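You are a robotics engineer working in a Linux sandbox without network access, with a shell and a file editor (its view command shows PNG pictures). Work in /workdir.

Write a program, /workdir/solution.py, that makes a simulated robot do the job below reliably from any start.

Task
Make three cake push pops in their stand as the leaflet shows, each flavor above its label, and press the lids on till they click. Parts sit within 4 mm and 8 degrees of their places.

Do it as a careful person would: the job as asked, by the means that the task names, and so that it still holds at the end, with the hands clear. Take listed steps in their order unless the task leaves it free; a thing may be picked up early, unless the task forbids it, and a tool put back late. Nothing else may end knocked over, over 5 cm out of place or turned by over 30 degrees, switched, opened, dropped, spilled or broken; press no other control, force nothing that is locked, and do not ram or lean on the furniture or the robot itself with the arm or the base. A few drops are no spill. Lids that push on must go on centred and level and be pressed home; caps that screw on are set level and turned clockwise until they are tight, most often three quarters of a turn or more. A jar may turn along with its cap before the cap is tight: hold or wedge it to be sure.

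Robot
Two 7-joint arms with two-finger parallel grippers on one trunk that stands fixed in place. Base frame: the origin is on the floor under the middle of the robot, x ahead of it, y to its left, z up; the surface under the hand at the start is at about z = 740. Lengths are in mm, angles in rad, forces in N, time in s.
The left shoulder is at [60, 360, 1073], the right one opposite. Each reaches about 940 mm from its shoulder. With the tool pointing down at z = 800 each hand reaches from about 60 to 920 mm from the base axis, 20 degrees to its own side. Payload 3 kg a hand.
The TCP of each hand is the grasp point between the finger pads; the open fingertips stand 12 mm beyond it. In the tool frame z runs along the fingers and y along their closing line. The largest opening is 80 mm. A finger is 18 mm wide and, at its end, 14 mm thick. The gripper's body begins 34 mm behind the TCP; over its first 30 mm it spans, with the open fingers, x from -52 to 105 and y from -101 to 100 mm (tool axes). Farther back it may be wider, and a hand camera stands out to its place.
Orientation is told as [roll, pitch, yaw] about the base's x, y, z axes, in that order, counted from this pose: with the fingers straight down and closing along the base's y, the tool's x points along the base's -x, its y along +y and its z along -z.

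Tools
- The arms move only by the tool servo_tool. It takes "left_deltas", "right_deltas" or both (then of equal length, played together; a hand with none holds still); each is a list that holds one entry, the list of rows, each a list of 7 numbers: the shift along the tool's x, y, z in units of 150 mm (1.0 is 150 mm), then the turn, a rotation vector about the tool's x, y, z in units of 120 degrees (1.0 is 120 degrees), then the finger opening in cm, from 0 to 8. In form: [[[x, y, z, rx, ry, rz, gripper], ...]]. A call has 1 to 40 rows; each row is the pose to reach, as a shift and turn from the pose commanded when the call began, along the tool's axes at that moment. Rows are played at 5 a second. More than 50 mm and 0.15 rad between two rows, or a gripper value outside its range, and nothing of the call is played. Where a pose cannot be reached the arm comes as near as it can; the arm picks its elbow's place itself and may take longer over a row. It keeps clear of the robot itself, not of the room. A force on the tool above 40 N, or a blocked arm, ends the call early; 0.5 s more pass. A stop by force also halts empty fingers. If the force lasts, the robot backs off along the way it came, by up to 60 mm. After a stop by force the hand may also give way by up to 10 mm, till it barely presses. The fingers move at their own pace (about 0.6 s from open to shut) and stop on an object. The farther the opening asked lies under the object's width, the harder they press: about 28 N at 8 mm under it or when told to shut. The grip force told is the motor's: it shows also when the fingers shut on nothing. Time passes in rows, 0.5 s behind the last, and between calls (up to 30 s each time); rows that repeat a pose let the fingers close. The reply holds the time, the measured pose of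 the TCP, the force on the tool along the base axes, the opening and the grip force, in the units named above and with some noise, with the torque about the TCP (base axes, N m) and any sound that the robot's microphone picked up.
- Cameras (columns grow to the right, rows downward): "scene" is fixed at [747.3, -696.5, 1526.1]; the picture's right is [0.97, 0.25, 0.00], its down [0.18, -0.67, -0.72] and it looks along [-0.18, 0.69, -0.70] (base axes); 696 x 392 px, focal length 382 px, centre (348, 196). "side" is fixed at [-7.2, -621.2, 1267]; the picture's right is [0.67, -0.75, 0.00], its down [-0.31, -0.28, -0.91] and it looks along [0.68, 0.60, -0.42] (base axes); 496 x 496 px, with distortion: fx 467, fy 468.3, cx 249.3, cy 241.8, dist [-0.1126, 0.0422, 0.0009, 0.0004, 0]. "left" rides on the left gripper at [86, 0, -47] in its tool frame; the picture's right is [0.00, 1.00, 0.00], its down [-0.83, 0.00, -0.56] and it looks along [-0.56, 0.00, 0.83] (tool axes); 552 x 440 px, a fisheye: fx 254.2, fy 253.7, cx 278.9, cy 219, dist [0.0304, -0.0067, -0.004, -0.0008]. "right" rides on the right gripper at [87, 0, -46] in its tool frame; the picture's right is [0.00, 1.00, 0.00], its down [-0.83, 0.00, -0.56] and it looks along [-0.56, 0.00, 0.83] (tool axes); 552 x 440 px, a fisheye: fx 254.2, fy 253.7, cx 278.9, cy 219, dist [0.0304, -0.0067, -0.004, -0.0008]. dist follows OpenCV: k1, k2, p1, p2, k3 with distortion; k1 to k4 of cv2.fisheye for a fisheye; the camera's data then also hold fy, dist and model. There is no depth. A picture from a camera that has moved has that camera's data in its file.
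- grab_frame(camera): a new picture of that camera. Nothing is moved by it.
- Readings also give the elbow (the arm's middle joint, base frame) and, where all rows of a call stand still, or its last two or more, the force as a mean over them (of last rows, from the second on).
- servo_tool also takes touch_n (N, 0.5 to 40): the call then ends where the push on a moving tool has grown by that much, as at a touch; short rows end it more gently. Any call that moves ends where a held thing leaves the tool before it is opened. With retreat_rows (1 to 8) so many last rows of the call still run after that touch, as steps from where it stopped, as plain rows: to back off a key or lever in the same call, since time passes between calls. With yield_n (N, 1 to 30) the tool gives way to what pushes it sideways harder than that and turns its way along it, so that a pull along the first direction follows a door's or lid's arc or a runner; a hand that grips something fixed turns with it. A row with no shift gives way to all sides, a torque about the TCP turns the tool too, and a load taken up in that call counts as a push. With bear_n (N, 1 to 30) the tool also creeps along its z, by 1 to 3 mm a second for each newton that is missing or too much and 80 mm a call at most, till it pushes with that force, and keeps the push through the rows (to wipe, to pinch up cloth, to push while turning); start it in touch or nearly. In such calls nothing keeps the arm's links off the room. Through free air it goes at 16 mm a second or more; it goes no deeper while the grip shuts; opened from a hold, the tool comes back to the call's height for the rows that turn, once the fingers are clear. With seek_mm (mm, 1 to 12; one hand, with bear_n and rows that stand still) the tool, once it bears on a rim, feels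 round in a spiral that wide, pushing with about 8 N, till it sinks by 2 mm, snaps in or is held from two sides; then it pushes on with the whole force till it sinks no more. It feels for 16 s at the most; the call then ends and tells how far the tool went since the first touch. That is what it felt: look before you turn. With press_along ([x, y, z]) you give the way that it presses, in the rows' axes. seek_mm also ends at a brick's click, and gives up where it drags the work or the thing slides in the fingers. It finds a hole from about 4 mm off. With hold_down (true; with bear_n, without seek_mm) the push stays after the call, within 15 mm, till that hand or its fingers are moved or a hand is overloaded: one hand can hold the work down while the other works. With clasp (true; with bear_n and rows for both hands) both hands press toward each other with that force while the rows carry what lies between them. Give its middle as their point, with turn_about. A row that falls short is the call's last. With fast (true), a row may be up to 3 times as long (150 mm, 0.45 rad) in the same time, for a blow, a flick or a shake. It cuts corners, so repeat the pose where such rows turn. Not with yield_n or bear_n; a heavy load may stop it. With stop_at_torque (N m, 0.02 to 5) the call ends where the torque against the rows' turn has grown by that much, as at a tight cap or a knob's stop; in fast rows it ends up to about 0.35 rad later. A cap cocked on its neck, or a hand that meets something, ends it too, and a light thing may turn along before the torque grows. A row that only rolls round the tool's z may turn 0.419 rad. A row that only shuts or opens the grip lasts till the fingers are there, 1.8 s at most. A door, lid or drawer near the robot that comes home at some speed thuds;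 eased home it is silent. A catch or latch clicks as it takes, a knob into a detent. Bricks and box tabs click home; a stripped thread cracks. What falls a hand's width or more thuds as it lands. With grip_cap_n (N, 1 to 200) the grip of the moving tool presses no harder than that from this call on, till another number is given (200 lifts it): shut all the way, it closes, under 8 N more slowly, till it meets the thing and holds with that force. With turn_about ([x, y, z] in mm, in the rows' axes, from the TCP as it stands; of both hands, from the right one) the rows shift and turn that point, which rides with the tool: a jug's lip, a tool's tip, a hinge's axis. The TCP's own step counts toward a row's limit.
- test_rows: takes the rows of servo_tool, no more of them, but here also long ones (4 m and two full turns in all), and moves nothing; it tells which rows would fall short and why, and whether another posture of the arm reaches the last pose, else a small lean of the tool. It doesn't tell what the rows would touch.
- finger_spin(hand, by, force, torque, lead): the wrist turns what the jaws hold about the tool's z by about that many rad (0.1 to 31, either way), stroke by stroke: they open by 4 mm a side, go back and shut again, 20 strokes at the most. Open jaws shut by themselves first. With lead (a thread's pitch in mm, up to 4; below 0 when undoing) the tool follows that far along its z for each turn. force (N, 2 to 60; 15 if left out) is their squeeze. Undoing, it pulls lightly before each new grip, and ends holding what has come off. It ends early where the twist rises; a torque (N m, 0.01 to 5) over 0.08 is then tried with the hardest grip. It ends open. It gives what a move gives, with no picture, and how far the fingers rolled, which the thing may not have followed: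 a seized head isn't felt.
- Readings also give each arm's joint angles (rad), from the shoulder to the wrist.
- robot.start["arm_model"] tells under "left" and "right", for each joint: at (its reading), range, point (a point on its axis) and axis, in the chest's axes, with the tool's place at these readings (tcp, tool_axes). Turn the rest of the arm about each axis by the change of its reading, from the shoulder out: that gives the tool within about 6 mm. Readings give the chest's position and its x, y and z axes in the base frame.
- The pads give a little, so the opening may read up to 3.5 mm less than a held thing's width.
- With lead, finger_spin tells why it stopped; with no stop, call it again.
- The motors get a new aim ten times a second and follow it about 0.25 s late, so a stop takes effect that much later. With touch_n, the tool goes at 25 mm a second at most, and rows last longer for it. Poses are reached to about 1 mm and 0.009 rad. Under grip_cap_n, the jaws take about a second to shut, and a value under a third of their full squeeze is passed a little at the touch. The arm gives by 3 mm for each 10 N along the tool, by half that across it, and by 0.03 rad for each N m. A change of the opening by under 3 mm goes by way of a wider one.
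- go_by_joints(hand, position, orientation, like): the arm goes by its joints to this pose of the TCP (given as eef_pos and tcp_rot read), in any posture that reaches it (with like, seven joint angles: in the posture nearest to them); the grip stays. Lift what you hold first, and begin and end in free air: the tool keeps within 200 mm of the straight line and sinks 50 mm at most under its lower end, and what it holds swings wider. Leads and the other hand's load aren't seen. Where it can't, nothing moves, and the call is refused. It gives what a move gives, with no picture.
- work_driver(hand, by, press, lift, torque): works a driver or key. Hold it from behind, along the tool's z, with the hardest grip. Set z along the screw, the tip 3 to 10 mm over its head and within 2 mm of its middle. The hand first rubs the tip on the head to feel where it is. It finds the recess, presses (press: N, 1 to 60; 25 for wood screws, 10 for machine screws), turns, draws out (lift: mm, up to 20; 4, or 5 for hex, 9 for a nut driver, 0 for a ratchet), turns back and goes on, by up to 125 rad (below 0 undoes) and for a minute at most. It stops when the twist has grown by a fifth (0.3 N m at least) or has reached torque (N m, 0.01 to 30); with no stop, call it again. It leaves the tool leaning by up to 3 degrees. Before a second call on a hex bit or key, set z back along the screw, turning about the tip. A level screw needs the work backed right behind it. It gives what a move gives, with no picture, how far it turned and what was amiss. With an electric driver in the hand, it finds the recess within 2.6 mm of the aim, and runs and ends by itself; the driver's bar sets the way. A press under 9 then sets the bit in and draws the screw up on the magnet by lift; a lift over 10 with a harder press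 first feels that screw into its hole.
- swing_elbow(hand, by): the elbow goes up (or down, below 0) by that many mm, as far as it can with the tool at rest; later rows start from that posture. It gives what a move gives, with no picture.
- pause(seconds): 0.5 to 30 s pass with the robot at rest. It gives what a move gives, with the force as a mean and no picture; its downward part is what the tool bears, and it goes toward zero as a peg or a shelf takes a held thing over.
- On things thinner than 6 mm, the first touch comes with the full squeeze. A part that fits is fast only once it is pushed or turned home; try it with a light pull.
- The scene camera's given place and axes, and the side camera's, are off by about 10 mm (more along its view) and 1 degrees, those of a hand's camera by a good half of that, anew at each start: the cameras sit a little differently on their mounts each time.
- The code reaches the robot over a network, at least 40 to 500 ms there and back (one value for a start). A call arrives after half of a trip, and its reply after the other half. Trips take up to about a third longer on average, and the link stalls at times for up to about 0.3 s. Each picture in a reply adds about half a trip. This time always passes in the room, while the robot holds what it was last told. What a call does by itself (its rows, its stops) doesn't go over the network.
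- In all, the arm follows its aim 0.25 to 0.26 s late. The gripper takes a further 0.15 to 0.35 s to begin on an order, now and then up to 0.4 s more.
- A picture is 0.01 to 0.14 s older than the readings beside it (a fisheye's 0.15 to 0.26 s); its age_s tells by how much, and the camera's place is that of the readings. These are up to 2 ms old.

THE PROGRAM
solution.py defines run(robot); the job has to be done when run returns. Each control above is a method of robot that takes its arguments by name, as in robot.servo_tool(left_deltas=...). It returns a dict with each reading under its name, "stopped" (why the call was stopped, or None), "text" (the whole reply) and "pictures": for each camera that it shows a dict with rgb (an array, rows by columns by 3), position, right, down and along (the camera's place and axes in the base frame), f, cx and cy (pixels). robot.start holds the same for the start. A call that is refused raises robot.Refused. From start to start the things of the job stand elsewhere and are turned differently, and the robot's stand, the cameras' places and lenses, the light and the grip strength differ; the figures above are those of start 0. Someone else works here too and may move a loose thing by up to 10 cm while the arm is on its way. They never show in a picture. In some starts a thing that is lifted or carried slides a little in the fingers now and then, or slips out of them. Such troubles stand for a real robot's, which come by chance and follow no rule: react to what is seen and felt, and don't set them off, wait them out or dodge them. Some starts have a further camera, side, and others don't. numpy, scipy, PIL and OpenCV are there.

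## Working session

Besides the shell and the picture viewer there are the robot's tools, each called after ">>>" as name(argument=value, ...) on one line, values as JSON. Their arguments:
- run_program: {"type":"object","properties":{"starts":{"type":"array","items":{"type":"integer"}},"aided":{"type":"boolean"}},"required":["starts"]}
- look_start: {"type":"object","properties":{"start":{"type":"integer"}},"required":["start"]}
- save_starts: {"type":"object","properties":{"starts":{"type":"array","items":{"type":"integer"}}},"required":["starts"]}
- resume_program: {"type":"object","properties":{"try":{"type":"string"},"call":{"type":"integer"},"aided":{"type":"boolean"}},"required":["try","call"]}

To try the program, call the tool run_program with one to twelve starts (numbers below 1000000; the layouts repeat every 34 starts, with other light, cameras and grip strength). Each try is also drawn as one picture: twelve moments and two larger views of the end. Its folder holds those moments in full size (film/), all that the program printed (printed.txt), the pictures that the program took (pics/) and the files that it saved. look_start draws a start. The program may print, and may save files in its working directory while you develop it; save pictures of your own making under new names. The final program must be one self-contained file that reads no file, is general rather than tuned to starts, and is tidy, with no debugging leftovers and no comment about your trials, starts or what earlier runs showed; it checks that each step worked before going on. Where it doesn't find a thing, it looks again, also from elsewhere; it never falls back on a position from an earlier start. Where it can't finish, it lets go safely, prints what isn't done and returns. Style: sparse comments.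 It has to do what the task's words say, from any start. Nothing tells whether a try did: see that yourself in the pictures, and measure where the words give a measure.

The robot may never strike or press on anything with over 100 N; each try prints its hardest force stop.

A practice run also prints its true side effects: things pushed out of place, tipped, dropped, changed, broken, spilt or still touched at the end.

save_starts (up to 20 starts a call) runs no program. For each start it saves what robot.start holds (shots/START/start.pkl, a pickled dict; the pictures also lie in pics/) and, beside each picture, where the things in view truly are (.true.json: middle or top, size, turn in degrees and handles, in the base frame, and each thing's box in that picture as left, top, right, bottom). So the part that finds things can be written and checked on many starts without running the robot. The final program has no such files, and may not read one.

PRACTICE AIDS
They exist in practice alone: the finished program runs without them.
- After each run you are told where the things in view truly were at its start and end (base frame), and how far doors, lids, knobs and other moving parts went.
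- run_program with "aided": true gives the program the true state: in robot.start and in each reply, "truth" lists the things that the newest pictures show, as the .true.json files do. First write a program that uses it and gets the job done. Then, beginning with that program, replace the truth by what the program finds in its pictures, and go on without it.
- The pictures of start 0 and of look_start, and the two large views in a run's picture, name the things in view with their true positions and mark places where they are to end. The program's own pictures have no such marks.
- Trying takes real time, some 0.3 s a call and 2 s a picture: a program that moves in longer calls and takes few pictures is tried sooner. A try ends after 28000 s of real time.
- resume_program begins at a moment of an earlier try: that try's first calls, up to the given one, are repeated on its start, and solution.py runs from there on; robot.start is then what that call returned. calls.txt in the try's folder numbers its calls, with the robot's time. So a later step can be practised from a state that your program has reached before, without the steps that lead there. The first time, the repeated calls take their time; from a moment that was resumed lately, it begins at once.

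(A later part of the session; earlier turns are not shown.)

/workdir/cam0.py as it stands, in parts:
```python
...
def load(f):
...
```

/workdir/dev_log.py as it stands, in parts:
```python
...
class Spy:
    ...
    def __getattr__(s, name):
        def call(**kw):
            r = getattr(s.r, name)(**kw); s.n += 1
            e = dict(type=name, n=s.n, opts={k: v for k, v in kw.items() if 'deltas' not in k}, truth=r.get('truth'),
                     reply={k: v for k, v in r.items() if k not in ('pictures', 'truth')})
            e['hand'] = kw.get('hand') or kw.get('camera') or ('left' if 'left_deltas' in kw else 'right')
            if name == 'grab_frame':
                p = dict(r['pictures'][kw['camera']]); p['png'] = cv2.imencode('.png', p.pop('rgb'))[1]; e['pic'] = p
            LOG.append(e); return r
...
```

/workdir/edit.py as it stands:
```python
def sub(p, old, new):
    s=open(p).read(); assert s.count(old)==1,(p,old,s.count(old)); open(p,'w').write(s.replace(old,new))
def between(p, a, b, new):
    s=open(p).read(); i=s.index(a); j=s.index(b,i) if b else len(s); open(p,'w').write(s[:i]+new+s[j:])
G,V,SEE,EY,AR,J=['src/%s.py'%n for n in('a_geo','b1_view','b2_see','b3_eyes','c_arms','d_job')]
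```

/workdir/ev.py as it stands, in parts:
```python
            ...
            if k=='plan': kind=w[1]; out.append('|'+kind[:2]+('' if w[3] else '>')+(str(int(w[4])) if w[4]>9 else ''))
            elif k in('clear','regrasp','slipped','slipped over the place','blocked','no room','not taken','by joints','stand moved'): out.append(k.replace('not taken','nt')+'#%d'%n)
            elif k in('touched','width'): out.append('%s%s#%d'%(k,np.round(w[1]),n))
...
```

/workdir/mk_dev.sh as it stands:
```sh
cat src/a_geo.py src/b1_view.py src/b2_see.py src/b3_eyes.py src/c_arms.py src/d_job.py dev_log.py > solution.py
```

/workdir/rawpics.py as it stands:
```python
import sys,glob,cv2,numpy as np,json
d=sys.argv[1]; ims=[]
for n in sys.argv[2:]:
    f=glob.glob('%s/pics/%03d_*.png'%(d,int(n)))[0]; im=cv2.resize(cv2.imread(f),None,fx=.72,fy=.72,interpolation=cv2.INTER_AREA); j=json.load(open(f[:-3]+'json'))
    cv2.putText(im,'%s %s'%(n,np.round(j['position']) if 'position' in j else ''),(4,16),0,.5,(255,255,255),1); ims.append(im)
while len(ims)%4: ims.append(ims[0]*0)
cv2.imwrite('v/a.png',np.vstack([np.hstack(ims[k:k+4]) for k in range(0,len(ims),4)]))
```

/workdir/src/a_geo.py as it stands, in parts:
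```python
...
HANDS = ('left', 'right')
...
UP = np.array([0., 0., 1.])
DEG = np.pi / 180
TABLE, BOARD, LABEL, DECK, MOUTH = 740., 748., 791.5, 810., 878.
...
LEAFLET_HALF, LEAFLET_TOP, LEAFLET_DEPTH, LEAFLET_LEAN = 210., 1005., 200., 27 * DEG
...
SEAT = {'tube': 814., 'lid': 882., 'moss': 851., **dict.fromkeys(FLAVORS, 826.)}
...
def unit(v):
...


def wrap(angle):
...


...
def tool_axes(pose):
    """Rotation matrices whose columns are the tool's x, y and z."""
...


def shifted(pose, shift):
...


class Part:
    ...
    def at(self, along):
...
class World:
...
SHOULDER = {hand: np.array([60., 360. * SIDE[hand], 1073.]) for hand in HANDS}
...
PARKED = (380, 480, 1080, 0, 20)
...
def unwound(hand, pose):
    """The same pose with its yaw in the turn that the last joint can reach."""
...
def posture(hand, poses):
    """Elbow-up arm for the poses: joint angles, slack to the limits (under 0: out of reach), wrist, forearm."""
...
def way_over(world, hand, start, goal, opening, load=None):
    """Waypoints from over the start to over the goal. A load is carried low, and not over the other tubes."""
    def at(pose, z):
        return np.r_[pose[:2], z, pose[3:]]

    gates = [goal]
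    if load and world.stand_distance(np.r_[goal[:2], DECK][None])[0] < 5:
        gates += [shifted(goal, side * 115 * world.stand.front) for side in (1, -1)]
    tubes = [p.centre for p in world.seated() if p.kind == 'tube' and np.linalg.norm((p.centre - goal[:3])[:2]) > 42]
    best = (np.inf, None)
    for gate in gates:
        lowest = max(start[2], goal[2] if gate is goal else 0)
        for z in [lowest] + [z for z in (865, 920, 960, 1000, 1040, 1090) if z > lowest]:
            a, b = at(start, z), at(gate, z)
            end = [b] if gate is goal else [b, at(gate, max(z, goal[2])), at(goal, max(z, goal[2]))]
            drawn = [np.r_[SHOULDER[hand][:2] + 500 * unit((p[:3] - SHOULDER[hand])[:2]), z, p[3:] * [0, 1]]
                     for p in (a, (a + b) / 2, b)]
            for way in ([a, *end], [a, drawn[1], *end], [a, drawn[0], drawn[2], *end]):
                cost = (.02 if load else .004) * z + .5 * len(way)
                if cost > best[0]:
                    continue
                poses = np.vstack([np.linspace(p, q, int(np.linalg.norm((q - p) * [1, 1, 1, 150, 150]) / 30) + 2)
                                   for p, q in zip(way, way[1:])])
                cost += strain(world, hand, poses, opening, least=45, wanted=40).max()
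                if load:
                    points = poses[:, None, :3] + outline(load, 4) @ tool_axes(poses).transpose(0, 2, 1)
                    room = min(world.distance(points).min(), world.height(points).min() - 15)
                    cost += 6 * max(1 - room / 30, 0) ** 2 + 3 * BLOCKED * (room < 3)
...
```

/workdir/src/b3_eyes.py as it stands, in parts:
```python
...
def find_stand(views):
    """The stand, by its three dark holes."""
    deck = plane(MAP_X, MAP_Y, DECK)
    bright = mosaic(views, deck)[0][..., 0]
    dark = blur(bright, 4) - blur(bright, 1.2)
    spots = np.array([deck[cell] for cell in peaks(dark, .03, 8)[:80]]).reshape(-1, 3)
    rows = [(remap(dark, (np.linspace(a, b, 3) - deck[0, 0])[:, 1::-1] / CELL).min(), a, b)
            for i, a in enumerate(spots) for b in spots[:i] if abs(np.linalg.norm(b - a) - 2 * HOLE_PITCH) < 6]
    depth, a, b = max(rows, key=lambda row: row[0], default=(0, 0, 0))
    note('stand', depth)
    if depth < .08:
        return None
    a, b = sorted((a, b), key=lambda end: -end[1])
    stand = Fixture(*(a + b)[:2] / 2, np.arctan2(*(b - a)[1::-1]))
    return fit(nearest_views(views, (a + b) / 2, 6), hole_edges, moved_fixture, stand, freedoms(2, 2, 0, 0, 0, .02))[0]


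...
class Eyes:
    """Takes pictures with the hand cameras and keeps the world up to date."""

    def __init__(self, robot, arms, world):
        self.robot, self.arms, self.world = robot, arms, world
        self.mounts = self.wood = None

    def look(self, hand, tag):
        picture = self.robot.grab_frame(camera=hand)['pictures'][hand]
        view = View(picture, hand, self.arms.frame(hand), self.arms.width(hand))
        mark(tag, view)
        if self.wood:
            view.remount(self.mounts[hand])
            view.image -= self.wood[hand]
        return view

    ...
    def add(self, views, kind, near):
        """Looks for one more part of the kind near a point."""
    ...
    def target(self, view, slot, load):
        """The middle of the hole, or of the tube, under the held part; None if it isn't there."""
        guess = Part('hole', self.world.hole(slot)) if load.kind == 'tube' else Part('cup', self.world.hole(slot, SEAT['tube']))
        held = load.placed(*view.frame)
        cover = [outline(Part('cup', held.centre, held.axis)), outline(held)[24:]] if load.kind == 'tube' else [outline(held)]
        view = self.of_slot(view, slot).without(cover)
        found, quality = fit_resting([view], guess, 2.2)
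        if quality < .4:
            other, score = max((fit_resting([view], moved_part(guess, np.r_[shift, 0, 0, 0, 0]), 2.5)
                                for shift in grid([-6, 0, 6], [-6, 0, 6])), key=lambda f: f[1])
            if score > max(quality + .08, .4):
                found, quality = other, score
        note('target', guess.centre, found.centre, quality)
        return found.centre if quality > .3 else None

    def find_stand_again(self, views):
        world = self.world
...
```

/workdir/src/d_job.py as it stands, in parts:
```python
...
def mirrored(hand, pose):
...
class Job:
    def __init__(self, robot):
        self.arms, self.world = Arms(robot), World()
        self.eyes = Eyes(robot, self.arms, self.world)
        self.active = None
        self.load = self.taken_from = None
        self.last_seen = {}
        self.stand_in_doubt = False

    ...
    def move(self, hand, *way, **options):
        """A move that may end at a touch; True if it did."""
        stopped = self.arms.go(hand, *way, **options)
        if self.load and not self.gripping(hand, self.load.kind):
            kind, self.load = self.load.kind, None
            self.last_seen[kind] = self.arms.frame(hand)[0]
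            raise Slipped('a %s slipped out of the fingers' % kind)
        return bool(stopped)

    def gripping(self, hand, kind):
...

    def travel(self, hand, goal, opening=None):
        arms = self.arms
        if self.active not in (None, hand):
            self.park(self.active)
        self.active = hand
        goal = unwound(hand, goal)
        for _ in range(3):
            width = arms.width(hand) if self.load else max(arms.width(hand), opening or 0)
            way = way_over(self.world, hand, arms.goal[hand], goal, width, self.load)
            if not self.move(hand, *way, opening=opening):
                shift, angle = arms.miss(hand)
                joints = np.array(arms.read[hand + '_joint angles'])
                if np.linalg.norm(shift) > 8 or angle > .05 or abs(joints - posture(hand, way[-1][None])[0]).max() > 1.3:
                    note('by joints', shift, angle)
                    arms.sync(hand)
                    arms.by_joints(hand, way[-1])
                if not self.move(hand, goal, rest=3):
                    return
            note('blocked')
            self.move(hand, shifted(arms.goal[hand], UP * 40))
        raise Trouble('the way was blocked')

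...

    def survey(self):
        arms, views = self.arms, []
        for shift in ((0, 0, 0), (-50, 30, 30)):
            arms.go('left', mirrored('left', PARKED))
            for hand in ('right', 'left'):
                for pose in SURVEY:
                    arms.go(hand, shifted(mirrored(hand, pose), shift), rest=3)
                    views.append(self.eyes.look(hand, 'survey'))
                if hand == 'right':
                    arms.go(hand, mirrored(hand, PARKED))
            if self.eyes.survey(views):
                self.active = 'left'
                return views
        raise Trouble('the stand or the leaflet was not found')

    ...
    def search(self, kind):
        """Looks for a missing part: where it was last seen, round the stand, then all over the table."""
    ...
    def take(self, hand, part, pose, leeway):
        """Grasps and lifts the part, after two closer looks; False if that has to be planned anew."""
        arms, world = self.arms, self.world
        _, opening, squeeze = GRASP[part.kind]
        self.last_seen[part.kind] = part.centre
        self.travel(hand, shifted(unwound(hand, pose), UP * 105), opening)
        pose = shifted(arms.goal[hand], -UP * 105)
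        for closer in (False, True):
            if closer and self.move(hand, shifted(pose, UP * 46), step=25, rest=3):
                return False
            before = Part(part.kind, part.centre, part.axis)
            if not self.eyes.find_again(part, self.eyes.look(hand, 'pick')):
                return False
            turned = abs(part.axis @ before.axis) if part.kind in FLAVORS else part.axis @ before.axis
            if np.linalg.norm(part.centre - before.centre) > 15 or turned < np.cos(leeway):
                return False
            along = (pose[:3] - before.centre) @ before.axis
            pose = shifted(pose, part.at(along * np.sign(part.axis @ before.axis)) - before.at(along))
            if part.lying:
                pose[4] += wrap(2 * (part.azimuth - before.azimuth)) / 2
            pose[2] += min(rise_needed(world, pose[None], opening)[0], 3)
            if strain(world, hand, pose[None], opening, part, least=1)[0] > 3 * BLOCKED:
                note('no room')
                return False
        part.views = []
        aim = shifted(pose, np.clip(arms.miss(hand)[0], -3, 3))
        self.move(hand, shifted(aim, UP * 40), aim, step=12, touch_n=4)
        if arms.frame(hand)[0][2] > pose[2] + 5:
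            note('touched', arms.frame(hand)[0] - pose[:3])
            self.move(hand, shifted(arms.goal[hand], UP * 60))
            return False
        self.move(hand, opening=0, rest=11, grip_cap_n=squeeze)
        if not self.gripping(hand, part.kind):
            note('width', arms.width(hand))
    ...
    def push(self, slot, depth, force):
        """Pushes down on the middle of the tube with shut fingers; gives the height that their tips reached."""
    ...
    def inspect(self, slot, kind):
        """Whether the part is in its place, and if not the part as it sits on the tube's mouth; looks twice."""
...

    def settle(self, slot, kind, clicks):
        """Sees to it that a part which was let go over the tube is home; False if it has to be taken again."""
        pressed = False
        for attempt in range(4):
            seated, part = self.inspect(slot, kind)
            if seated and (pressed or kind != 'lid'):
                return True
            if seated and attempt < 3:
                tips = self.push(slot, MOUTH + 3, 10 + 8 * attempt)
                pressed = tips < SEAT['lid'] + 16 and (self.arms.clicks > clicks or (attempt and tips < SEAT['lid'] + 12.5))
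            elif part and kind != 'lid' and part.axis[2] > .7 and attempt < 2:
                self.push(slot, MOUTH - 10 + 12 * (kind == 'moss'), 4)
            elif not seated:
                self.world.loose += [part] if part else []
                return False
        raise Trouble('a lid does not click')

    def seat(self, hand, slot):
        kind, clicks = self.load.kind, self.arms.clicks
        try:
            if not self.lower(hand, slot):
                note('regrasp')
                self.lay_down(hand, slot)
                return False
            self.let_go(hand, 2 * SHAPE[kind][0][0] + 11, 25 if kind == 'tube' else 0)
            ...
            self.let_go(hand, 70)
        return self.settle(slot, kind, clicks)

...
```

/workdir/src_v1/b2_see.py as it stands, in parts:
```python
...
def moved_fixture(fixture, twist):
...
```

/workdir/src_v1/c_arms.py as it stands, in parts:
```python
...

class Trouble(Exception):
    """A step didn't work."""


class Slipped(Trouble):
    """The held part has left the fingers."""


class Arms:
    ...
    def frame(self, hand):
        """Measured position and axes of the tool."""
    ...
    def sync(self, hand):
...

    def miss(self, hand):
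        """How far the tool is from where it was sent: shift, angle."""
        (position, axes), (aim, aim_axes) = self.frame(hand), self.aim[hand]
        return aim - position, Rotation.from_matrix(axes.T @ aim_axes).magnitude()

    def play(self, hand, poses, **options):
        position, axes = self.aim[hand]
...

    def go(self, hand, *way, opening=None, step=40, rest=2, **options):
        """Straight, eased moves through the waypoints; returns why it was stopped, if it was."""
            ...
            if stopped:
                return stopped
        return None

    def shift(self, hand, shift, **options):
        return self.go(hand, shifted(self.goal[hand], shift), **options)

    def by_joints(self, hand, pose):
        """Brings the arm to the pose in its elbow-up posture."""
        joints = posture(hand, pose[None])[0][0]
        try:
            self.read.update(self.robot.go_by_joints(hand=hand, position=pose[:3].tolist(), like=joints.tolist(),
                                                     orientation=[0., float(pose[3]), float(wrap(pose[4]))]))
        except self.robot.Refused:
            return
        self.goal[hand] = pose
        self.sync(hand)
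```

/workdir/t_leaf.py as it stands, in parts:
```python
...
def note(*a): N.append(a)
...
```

>>> resume_program(try="runs/014_start25", call=291, aided=true)

```text
start 25: the program ran to its end; ended at 882 s after 8 calls; force stops 0; side effects: none; picture: runs/016_start25/film.png
truly, at the start (base frame, mm): push pop stand middle [701.0, 147.0, 775.0], turned -109.0 degrees; push pop tube middle [577.0, 367.0, 773.0], turned -89.0 degrees; push pop tube middle [576.0, 449.0, 773.0], turned -89.0 degrees; push pop tube middle [575.0, 535.0, 773.0], turned -89.0 degrees; cocoa sponge round middle [563.0, 61.0, 752.0], turned 166.0 degrees; berry sponge round middle [587.0, -213.0, 760.0], turned -177.0 degrees; lemon sponge round middle [823.0, -116.0, 752.0], turned 2.0 degrees; moss sponge round middle [436.0, 107.0, 761.0], turned 109.0 degrees; moss sponge round middle [866.0, -184.0, 761.0], turned -133.0 degrees; moss sponge round middle [743.0, -127.0, 769.0], turned 9.0 degrees; push pop lid middle [617.0, -309.0, 752.0], turned -71.0 degrees; push pop lid middle [537.0, 152.0, 752.0], turned 110.0 degrees; push pop lid middle [521.0, -137.0, 752.0], turned 173.0 degrees; marble sponge board middle [668.0, -130.0, 744.0], turned -90.0 degrees; marble tube board middle [582.0, 451.0, 748.0], turned -89.0 degrees
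truly, at the end (base frame, mm): push pop stand middle [701.0, 147.0, 775.0], turned -109.0 degrees; push pop tube middle [700.0, 147.0, 814.0], turned -157.0 degrees; push pop tube middle [673.0, 67.0, 814.0], turned -174.0 degrees; push pop tube middle [729.0, 227.0, 814.0], turned 179.0 degrees; cocoa sponge round middle [565.0, 61.0, 752.0], turned 178.0 degrees; berry sponge round middle [587.0, -213.0, 760.0], turned -177.0 degrees; lemon sponge round middle [672.0, 67.0, 826.0], turned 7.0 degrees; moss sponge round middle [728.0, 228.0, 835.0], turned 112.0 degrees; moss sponge round middle [699.0, 146.0, 835.0], turned -130.0 degrees; moss sponge round middle [673.0, 67.0, 860.0], turned 13.0 degrees; push pop lid middle [700.0, 147.0, 882.0], turned 128.0 degrees; push pop lid middle [673.0, 67.0, 882.0], turned 127.0 degrees; push pop lid middle [729.0, 227.0, 882.0], turned -169.0 degrees; push pop leaflet middle [912.0, 178.0, 873.0], turned -92.0 degrees; marble sponge board middle [668.0, -130.0, 744.0], turned -90.0 degrees; marble tube board middle [582.0, 451.0, 748.0], turned -89.0 degrees
taken
before [([700.0, 147.0, 814.0], 0), ([673.0, 67.0, 814.0], 0), ([729.0, 227.0, 814.0], 0), ([700.0, 147.0, 882.0], 0), ([673.0, 67.0, 882.0], 0), ([729.0, 227.0, 882.0], 0), ([582.0, 451.0, 748.0], 0)]
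10 [700.1, 148.9, 907.3] [-0.5, 0.6, 0.9] stopped in row 14 (right hand): the force on the tool changed by as much as was asked; the commanded pose now lies on the row's line, as far along as the tool got []
25 [700.9, 148.6, 907.4] [-4.0, -3.8, 17.4] None []
after [([700.0, 147.0, 814.0], 0), ([673.0, 67.0, 814.0], 0), ([729.0, 227.0, 814.0], 0), ([700.0, 147.0, 882.0], 0), ([673.0, 67.0, 882.0], 0), ([729.0, 227.0, 882.0], 0), ([582.0, 451.0, 748.0], 0)]
```

```bash
cd /workdir && export OMP_NUM_THREADS=1; sh mk_dev.sh; python3 - <<'E'
import pickle,glob,collections,numpy as np
C=collections.Counter(); H=collections.Counter()
for d in sorted(glob.glob('runs/01[01235]_*')):
    L=pickle.load(open(d+'/log.pkl','rb')); snapped=[]; seen=set(); tubes={}
    for e in L:
        if 'reply' in e:
            for l in e['reply']['text'].split('\n'):
                if 'heard' in l: H[l]+=1
            if 'snap' in e['reply']['text']: snapped.append(np.array(e['reply'][e['hand']+'_eef_pos'][:2]))
        if e.get('truth'):
            for t in e['truth']:
                if 'lid' in t['name'] and 878<t['centre'][2]<888:
                    tb=[x for x in e['truth'] if x['name']=='push pop tube' and np.linalg.norm(np.subtract(x['centre'],t['centre'])[:2])<10]
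                    if tb:
                        k=(any(np.linalg.norm(s-t['centre'][:2])<15 for s in snapped),tuple(t['centre']),tuple(tb[0]['centre']))
                        if k not in seen: seen.add(k); C[(k[0],t['centre'][2],tuple(np.abs(np.subtract(k[1],k[2]))[:2].astype(int).tolist()))]+=1
for k in sorted(C): print(k,C[k])
print(H)
E
cat runs/014_start25/pics/336_right.json | head -c 600; python3 rawpics.py runs/014_start25 273 277 283 299 305 311 326 330 336
```

```text
(False, 883.0, (0, 0)) 25
(False, 883.0, (0, 1)) 7
(False, 883.0, (1, 0)) 9
(False, 883.0, (1, 1)) 2
(False, 883.0, (2, 1)) 1
(False, 884.0, (0, 0)) 1
(False, 884.0, (1, 0)) 2
(False, 886.0, (2, 2)) 1
(True, 882.0, (0, 0)) 72
(True, 882.0, (0, 1)) 7
(True, 882.0, (1, 0)) 7
(True, 882.0, (1, 1)) 3
(True, 883.0, (1, 1)) 1
Counter({'heard: snap': 63, 'heard: thud': 9})
{"position": [770.3, 185.0, 1014.8], "right": [0.4958, -0.8685, 0.0006], "down": [-0.793, -0.4524, 0.4082], "along": [-0.3542, -0.2029, -0.9129], "f": 254.2, "cx": 278.9, "cy": 219.0, "fy": 253.7, "dist": [0.0304, -0.0067, -0.004, -0.0008], "model": "fisheye", "age_s": 0.184}
```

View /workdir/v/a.png

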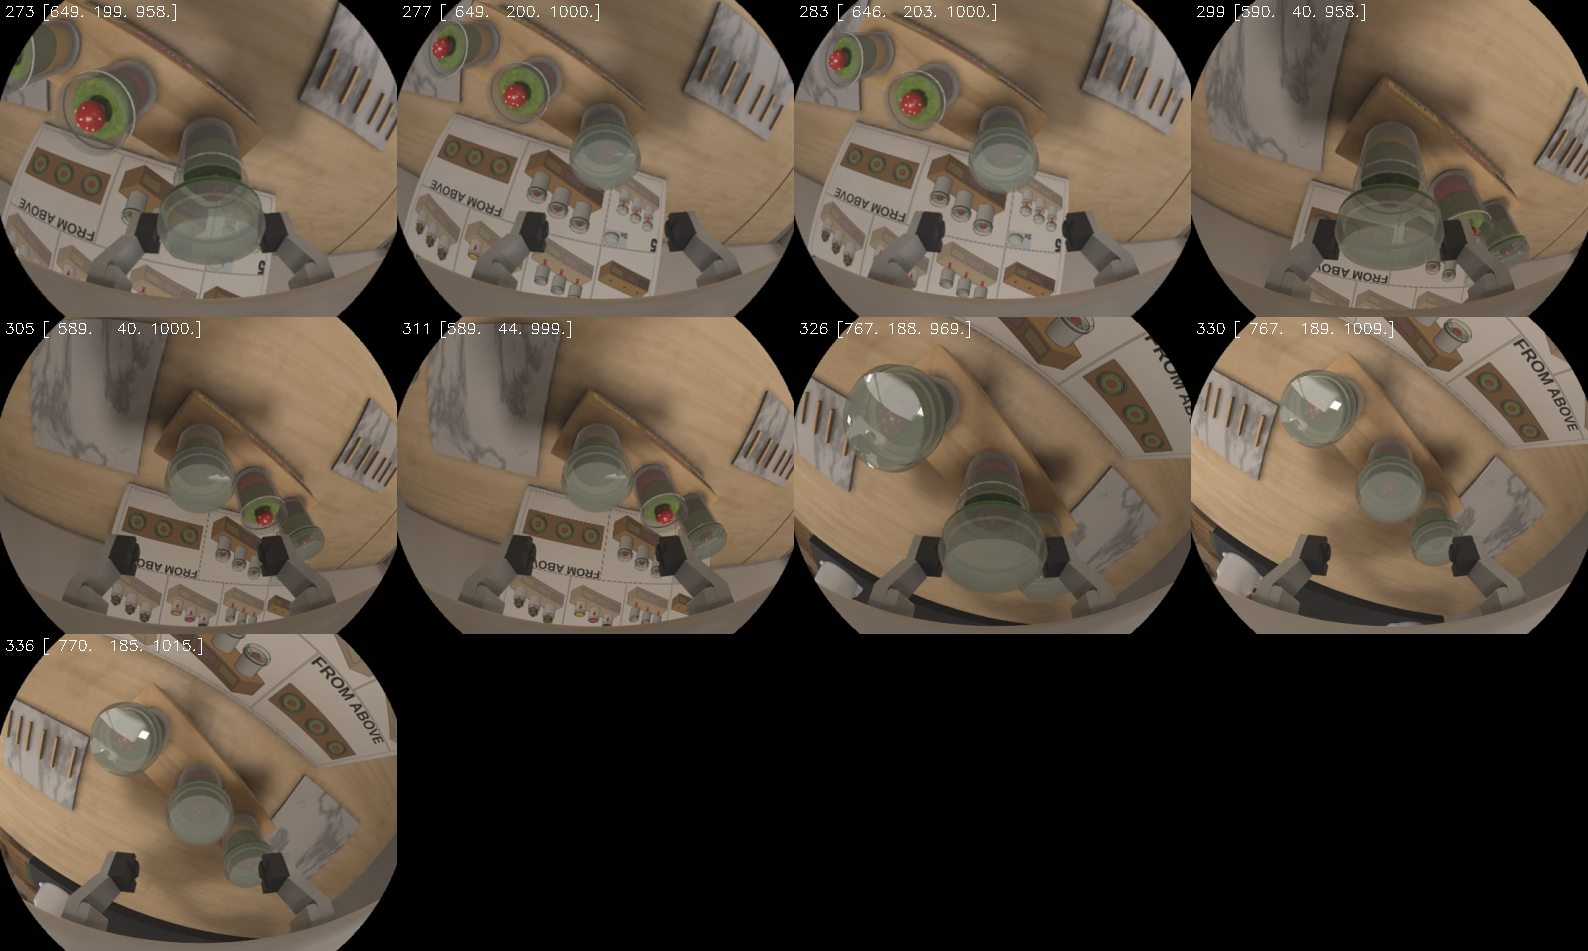

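```bash
cd /workdir && export OMP_NUM_THREADS=1; python3 - <<'E'
import pickle,glob,collections,numpy as np
for d in sorted(glob.glob('runs/01[01235]_*')):
    L=pickle.load(open(d+'/log.pkl','rb')); snapped=[]
    for e in L:
        if 'reply' in e and 'snap' in e['reply']['text']: snapped.append((e.get('n'),np.array(e['reply'][e['hand']+'_eef_pos'][:2])))
        for t in e.get('truth') or []:
            if 'lid' in t['name'] and t['centre'][2]==883:
                s=[n for n,s in snapped if np.linalg.norm(s-t['centre'][:2])<15]
                if s: print(d,e.get('n'),e['type'],s,t['centre'],t['tilt'])
import itertools
for d in sorted(glob.glob('runs/01[35]_*')):
    L=pickle.load(open(d+'/log.pkl','rb'))
    print(d[5:],[(e['reply'][e['hand']+'_eef_pos'][2],e['reply'][e['hand']+'_force'][2],e['opts'].get('touch_n')) for e in L if e['type']=='servo_tool' and 'snap' in e['reply']['text']])
E
```

```text
runs/015_start27 251 servo_tool [251] [445.0, 239.0, 883.0] 1
013_start11 [(906.1, 1.4, 10), (884.3, 2.9, 5), (886.1, 2.1, 5)]
013_start12 [(886.0, 2.9, 5), (906.1, -0.2, 10), (886.2, 4.3, 5)]
013_start13 []
013_start14 [(885.7, 1.6, 5), (906.0, 1.5, 10), (886.3, 3.3, 5)]
013_start15 [(886.3, 0.6, None), (885.8, 1.4, 5), (888.3, 3.2, 5)]
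013_start17 []
013_start20 []
013_start21 [(905.9, 1.5, 10), (885.6, -0.2, 5), (887.4, 1.9, 5)]
013_start26 [(906.0, 1.6, 10), (905.9, 0.6, 10)]
013_start6 [(906.0, 0.3, 10), (886.7, -0.8, None), (886.3, 0.8, 5)]
013_start7 []
013_start9 [(906.0, 1.1, 10), (887.0, 0.7, 5), (891.4, 0.2, 5)]
015_start25 [(906.2, 0.4, 10), (906.0, 1.0, 10), (886.0, -0.2, 5)]
015_start27 [(884.8, 0.1, None), (906.2, 0.3, 10), (885.5, -1.4, 5)]
```

```bash
cd /workdir && python3 - <<'E'
exec(open('edit.py').read())
# arms
between(AR,"    def play(","    def go(",'''    def call(self, tool, **arguments):
        reply = getattr(self.robot, tool)(**arguments)
        self.clicks += bool(re.search('heard:.*(snap|click)', reply['text']))
        self.read.update({key: value for key, value in reply.items() if key.startswith(HANDS)})
        return reply

    def off_posture(self, hand):
        """How far each joint is from the elbow-up posture."""
        return abs(self.read[hand + '_joint angles'] - posture(hand, self.goal[hand][None])[0][0])

    def play(self, hand, poses, **options):
        position, axes = self.aim[hand]
        turns = Rotation.from_matrix(axes.T @ tool_axes(poses)).as_rotvec()
        rows = np.column_stack([(poses[:, :3] - position) @ axes / 150, turns / (120 * DEG),
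                                np.full(len(poses), self.opening[hand] / 10)])
        reply = self.call('servo_tool', **{hand + '_deltas': [rows.tolist()]}, **options)
        self.goal[hand], self.aim[hand] = poses[-1], (poses[-1, :3], tool_axes(poses[-1]))
        stopped = reply['stopped'] or ('out of reach' in reply['text'] and OUT_OF_REACH)
        if stopped:
            self.sync(hand)
        return stopped

''')
sub(AR,"class Trouble(","OUT_OF_REACH = 'out of reach'\n\n\nclass Trouble(")
between(AR,"    def by_joints(",None,'''    def by_joints(self, hand, pose):
        """Brings the arm to the pose in its elbow-up posture."""
        try:
            self.call('go_by_joints', hand=hand, position=pose[:3].tolist(), like=posture(hand, pose[None])[0][0].tolist(),
                      orientation=[0., float(pose[3]), float(wrap(pose[4]))])
        except self.robot.Refused:
            return
        self.goal[hand] = pose
        self.sync(hand)
''')
between(AR,"    def miss(","    def call(",'''    def miss(self, hand):
        """How far the tool is from where it was sent."""
        return self.aim[hand][0] - self.frame(hand)[0]

''')
sub(AR,"        return None\n","        return False\n")
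between(AR,"    def shift(self","    def by_joints","")
sub(J,"arms.miss(hand)[0]","arms.miss(hand)")
sub(EY,"""    def __init__(self, robot, arms, world):
        self.robot, self.arms, self.world = robot, arms, world""","""    def __init__(self, arms, world):
        self.arms, self.world = arms, world""")
sub(EY,"self.robot.grab_frame(camera=hand)","self.arms.call('grab_frame', camera=hand)")
sub(J,"Eyes(robot, self.arms","Eyes(self.arms")
sub(J,'''"""A move that may end at a touch; True if it did."""''','''"""A move that may end early, as at a touch; tells why if it did."""''')
sub(J,"        return bool(stopped)\n","        return stopped\n")
between(J,"    def travel(","    def survey(",'''    def cross(self, hand, goal, opening=None):
        """Takes the hand over whatever is in the way, to above the goal."""
        width = self.arms.width(hand) if self.load else max(self.arms.width(hand), opening or 0)
        return self.move(hand, *way_over(self.world, hand, self.arms.goal[hand], goal, width, self.load), opening=opening)

    def travel(self, hand, goal, opening=None):
        if self.active not in (None, hand):
            self.park(self.active)
        self.active = hand
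        goal = unwound(hand, goal)
        for attempt in range(3):
            stopped = self.cross(hand, goal, opening)
            twisted = not attempt and (self.arms.off_posture(hand)[4:] > [1, .5, .5]).any()
            if not (stopped or twisted):
                stopped = self.move(hand, goal, rest=3)
                if not stopped:
                    return
            note('untangle', stopped, self.arms.off_posture(hand))
            if stopped and stopped != OUT_OF_REACH:
                self.move(hand, shifted(self.arms.goal[hand], UP * 40))
            self.park(hand)
            self.active = hand
        raise Blocked('the way was blocked')

    def park(self, hand):
        """Takes the arm aside, where it also has room to go back to its usual posture."""
        arms, parked = self.arms, unwound(hand, mirrored(hand, PARKED))
        if self.cross(hand, parked) or self.move(hand, parked):
            pose = arms.goal[hand]
            reach = (pose[:3] - SHOULDER[hand]) * [1, 1, 0]
            drawn = shifted(pose, unit(reach) * 480 - reach + UP * (parked[2] - pose[2]))
            self.move(hand, np.r_[pose[:2], max(pose[2], 945), pose[3:]], drawn)
        if arms.goal[hand][2] > LEAFLET_TOP + 50 and (arms.off_posture(hand).max() > .3
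                                                      or np.linalg.norm(arms.goal[hand] - parked) > 10):
            arms.by_joints(hand, parked)
        if np.linalg.norm((arms.goal[hand] - parked)[:3]) > 100:
            raise Trouble('an arm is stuck')
        self.active = None

''')
sub(AR,"class Slipped(",'''class Blocked(Trouble):
    """A hand couldn't get to where it was to go."""


class Slipped(''')
# diagonal ways
sub(G,"""        lowest = max(start[2], goal[2] if gate is goal else 0)
        for z in [lowest] + [z for z in (865, 920, 960, 1000, 1040, 1090) if z > lowest]:
            a, b = at(start, z), at(gate, z)
""","""        lowest, level = sorted([start[2], goal[2] if gate is goal else start[2]])
        for z in [level] + [z for z in (lowest, 865, 920, 960, 1000, 1040, 1090) if z >= lowest]:
            a, b = at(start, max(z, start[2])), at(gate, max(z, goal[2]) if gate is goal else z)
""")
sub(G,"""                cost = (.02 if load else .004) * z + .5 * len(way)
""","""                cost = (.02 if load else .004) * max(z, level) + .5 * len(way) + (z < level)
""")
# stand follows the measured target; a clicked lid stays
sub(EY,"""        note('target', guess.centre, found.centre, quality)
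""","""        note('target', guess.centre, found.centre, quality)
        if quality > .4 and np.linalg.norm(found.centre - guess.centre) > 2.5:
            self.world.stand = moved_fixture(self.world.stand, np.r_[found.centre - guess.centre, 0, 0, 0])
""")
between(J,"    def settle(","    def seat(",'''    def settle(self, slot, kind):
        """Sees to it that a tube or a round that was let go is home; False if it has to be taken again."""
        for attempt in range(3):
            seated, part = self.inspect(slot, kind)
            if seated:
                return True
            if not part or part.axis[2] < .7 or attempt == 2:
                break
            self.push(slot, MOUTH - 10 + 12 * (kind == 'moss'), 4)
        self.world.loose += [part] if part else []
        return False

    def press(self, slot, clicks):
        """Presses a lid home; False if it has to be taken again. One that has clicked stays on."""
        for attempt in range(3):
            if self.arms.clicks == clicks:
                seated, part = self.inspect(slot, 'lid')
                if not seated:
                    self.world.loose += [part] if part else []
                    return False
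            tips = self.push(slot, MOUTH + 3, 10 + 8 * attempt)
            if self.arms.clicks > clicks or (attempt == 2 and abs(tips - SEAT['lid'] - 11) < 1.6):
                return True
        raise Trouble('a lid does not click')

''')
sub(J,"return self.settle(slot, kind, clicks)","return self.press(slot, clicks) if kind == 'lid' else self.settle(slot, kind)")
E
sed -i "s/'by joints','stand moved'/'by joints','untangle','stand moved'/" ev.py; sh mk_dev.sh; sed -n '/def lower/,/def push/p;/    def seat(/,/def clear_the_way/p' src/d_job.py
```

```text
    def lower(self, hand, slot):
        """Takes the held part down into its place; False if it doesn't go."""
        arms, world, kind = self.arms, self.world, self.load.kind
        steepest = RELEASE[kind][1]
        poses, cost = seat_poses(world, hand, kind, slot, np.clip(held_slant(self.load), -steepest, steepest))
        yaw = poses[np.argmin(cost + .15 * abs(unwound(hand, poses)[:, 4] - arms.goal[hand][4])), 4]
        self.travel(hand, pose_for(self.load, world.hole(slot, HOVER[kind] + 4), 0, yaw))
        for ahead, aside in ((0, 0), (0, 0), (1.5, 0), (-1.5, 0), (0, 1.5), (0, -1.5)):
            if not self.line_up(hand, slot, ahead * heading(yaw) + aside * heading(yaw + np.pi / 2)):
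                return False
            hover = arms.goal[hand]
            drop = self.load.placed(*arms.frame(hand)).centre[2] - RELEASE[kind][0]
            if kind not in ('tube', 'lid'):
                drop = min(drop, hand_points(hover[None], 40)[0, :2 * len(FINGER), 2].min() - MOUTH - 2)
            self.move(hand, shifted(hover, -UP * drop), step=5, touch_n=5 if kind == 'lid' else 3)
            short = arms.frame(hand)[0][2] - (hover[2] - drop)
            note('short', kind, short)
            if short < {'tube': 25, 'lid': 7}.get(kind, 5):
                return True
            self.eyes.look(hand, 'stuck')
            self.move(hand, hover, step=15)
        return False

    def push(self, slot, depth, force):
    def seat(self, hand, slot):
        kind, clicks = self.load.kind, self.arms.clicks
        try:
            if not self.lower(hand, slot):
                note('regrasp')
                self.lay_down(hand, slot)
                return False
            self.let_go(hand, 2 * SHAPE[kind][0][0] + 11, 25 if kind == 'tube' else 0)
            self.last_seen[kind] = self.world.hole(slot)
        except Slipped:
            if np.linalg.norm((self.arms.goal[hand][:3] - self.world.hole(slot))[:2]) > 70:
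                raise
            note('slipped over the place')
            self.let_go(hand, 70)
        return self.press(slot, clicks) if kind == 'lid' else self.settle(slot, kind)

    def fill(self, slot, kind):
        world, relays = self.world, 0
        for attempt in range(14):
            if self.stand_in_doubt:
                self.check_stand()
            if not world.of_kind(kind):
                self.search(kind)
            parts = [part for part in world.of_kind(kind) if part.centre[2] > DECK] or world.of_kind(kind)
            (cost, hand, pose), part = min(((direct_grasp(world, p, slot), p) for p in parts), key=lambda o: o[0][0])
            direct = cost < (10 if relays < 1 else BLOCKED)
            if not direct:
                (cost, hand, pose), part = min(((relay_grasp(world, p), p) for p in parts), key=lambda o: o[0][0])
            note('plan', kind, slot, direct, cost, hand, pose)
            if cost > 3 * BLOCKED:
                raise Trouble('a %s is out of reach' % kind)
            try:
                if not self.take(hand, part, pose, (7 if attempt < 3 else 16) * DEG):
                    note('not taken')
                elif not direct:
                    self.lay_down(hand, slot)
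                    relays += 1
                elif self.seat(hand, slot):
                    world.filled[slot].append(kind)
                    return
            except Slipped:
                note('slipped')
                self.let_go(hand, 80)
                self.search(kind)
        raise Trouble('no %s could be seated' % kind)

    def clear_the_way(self):
```

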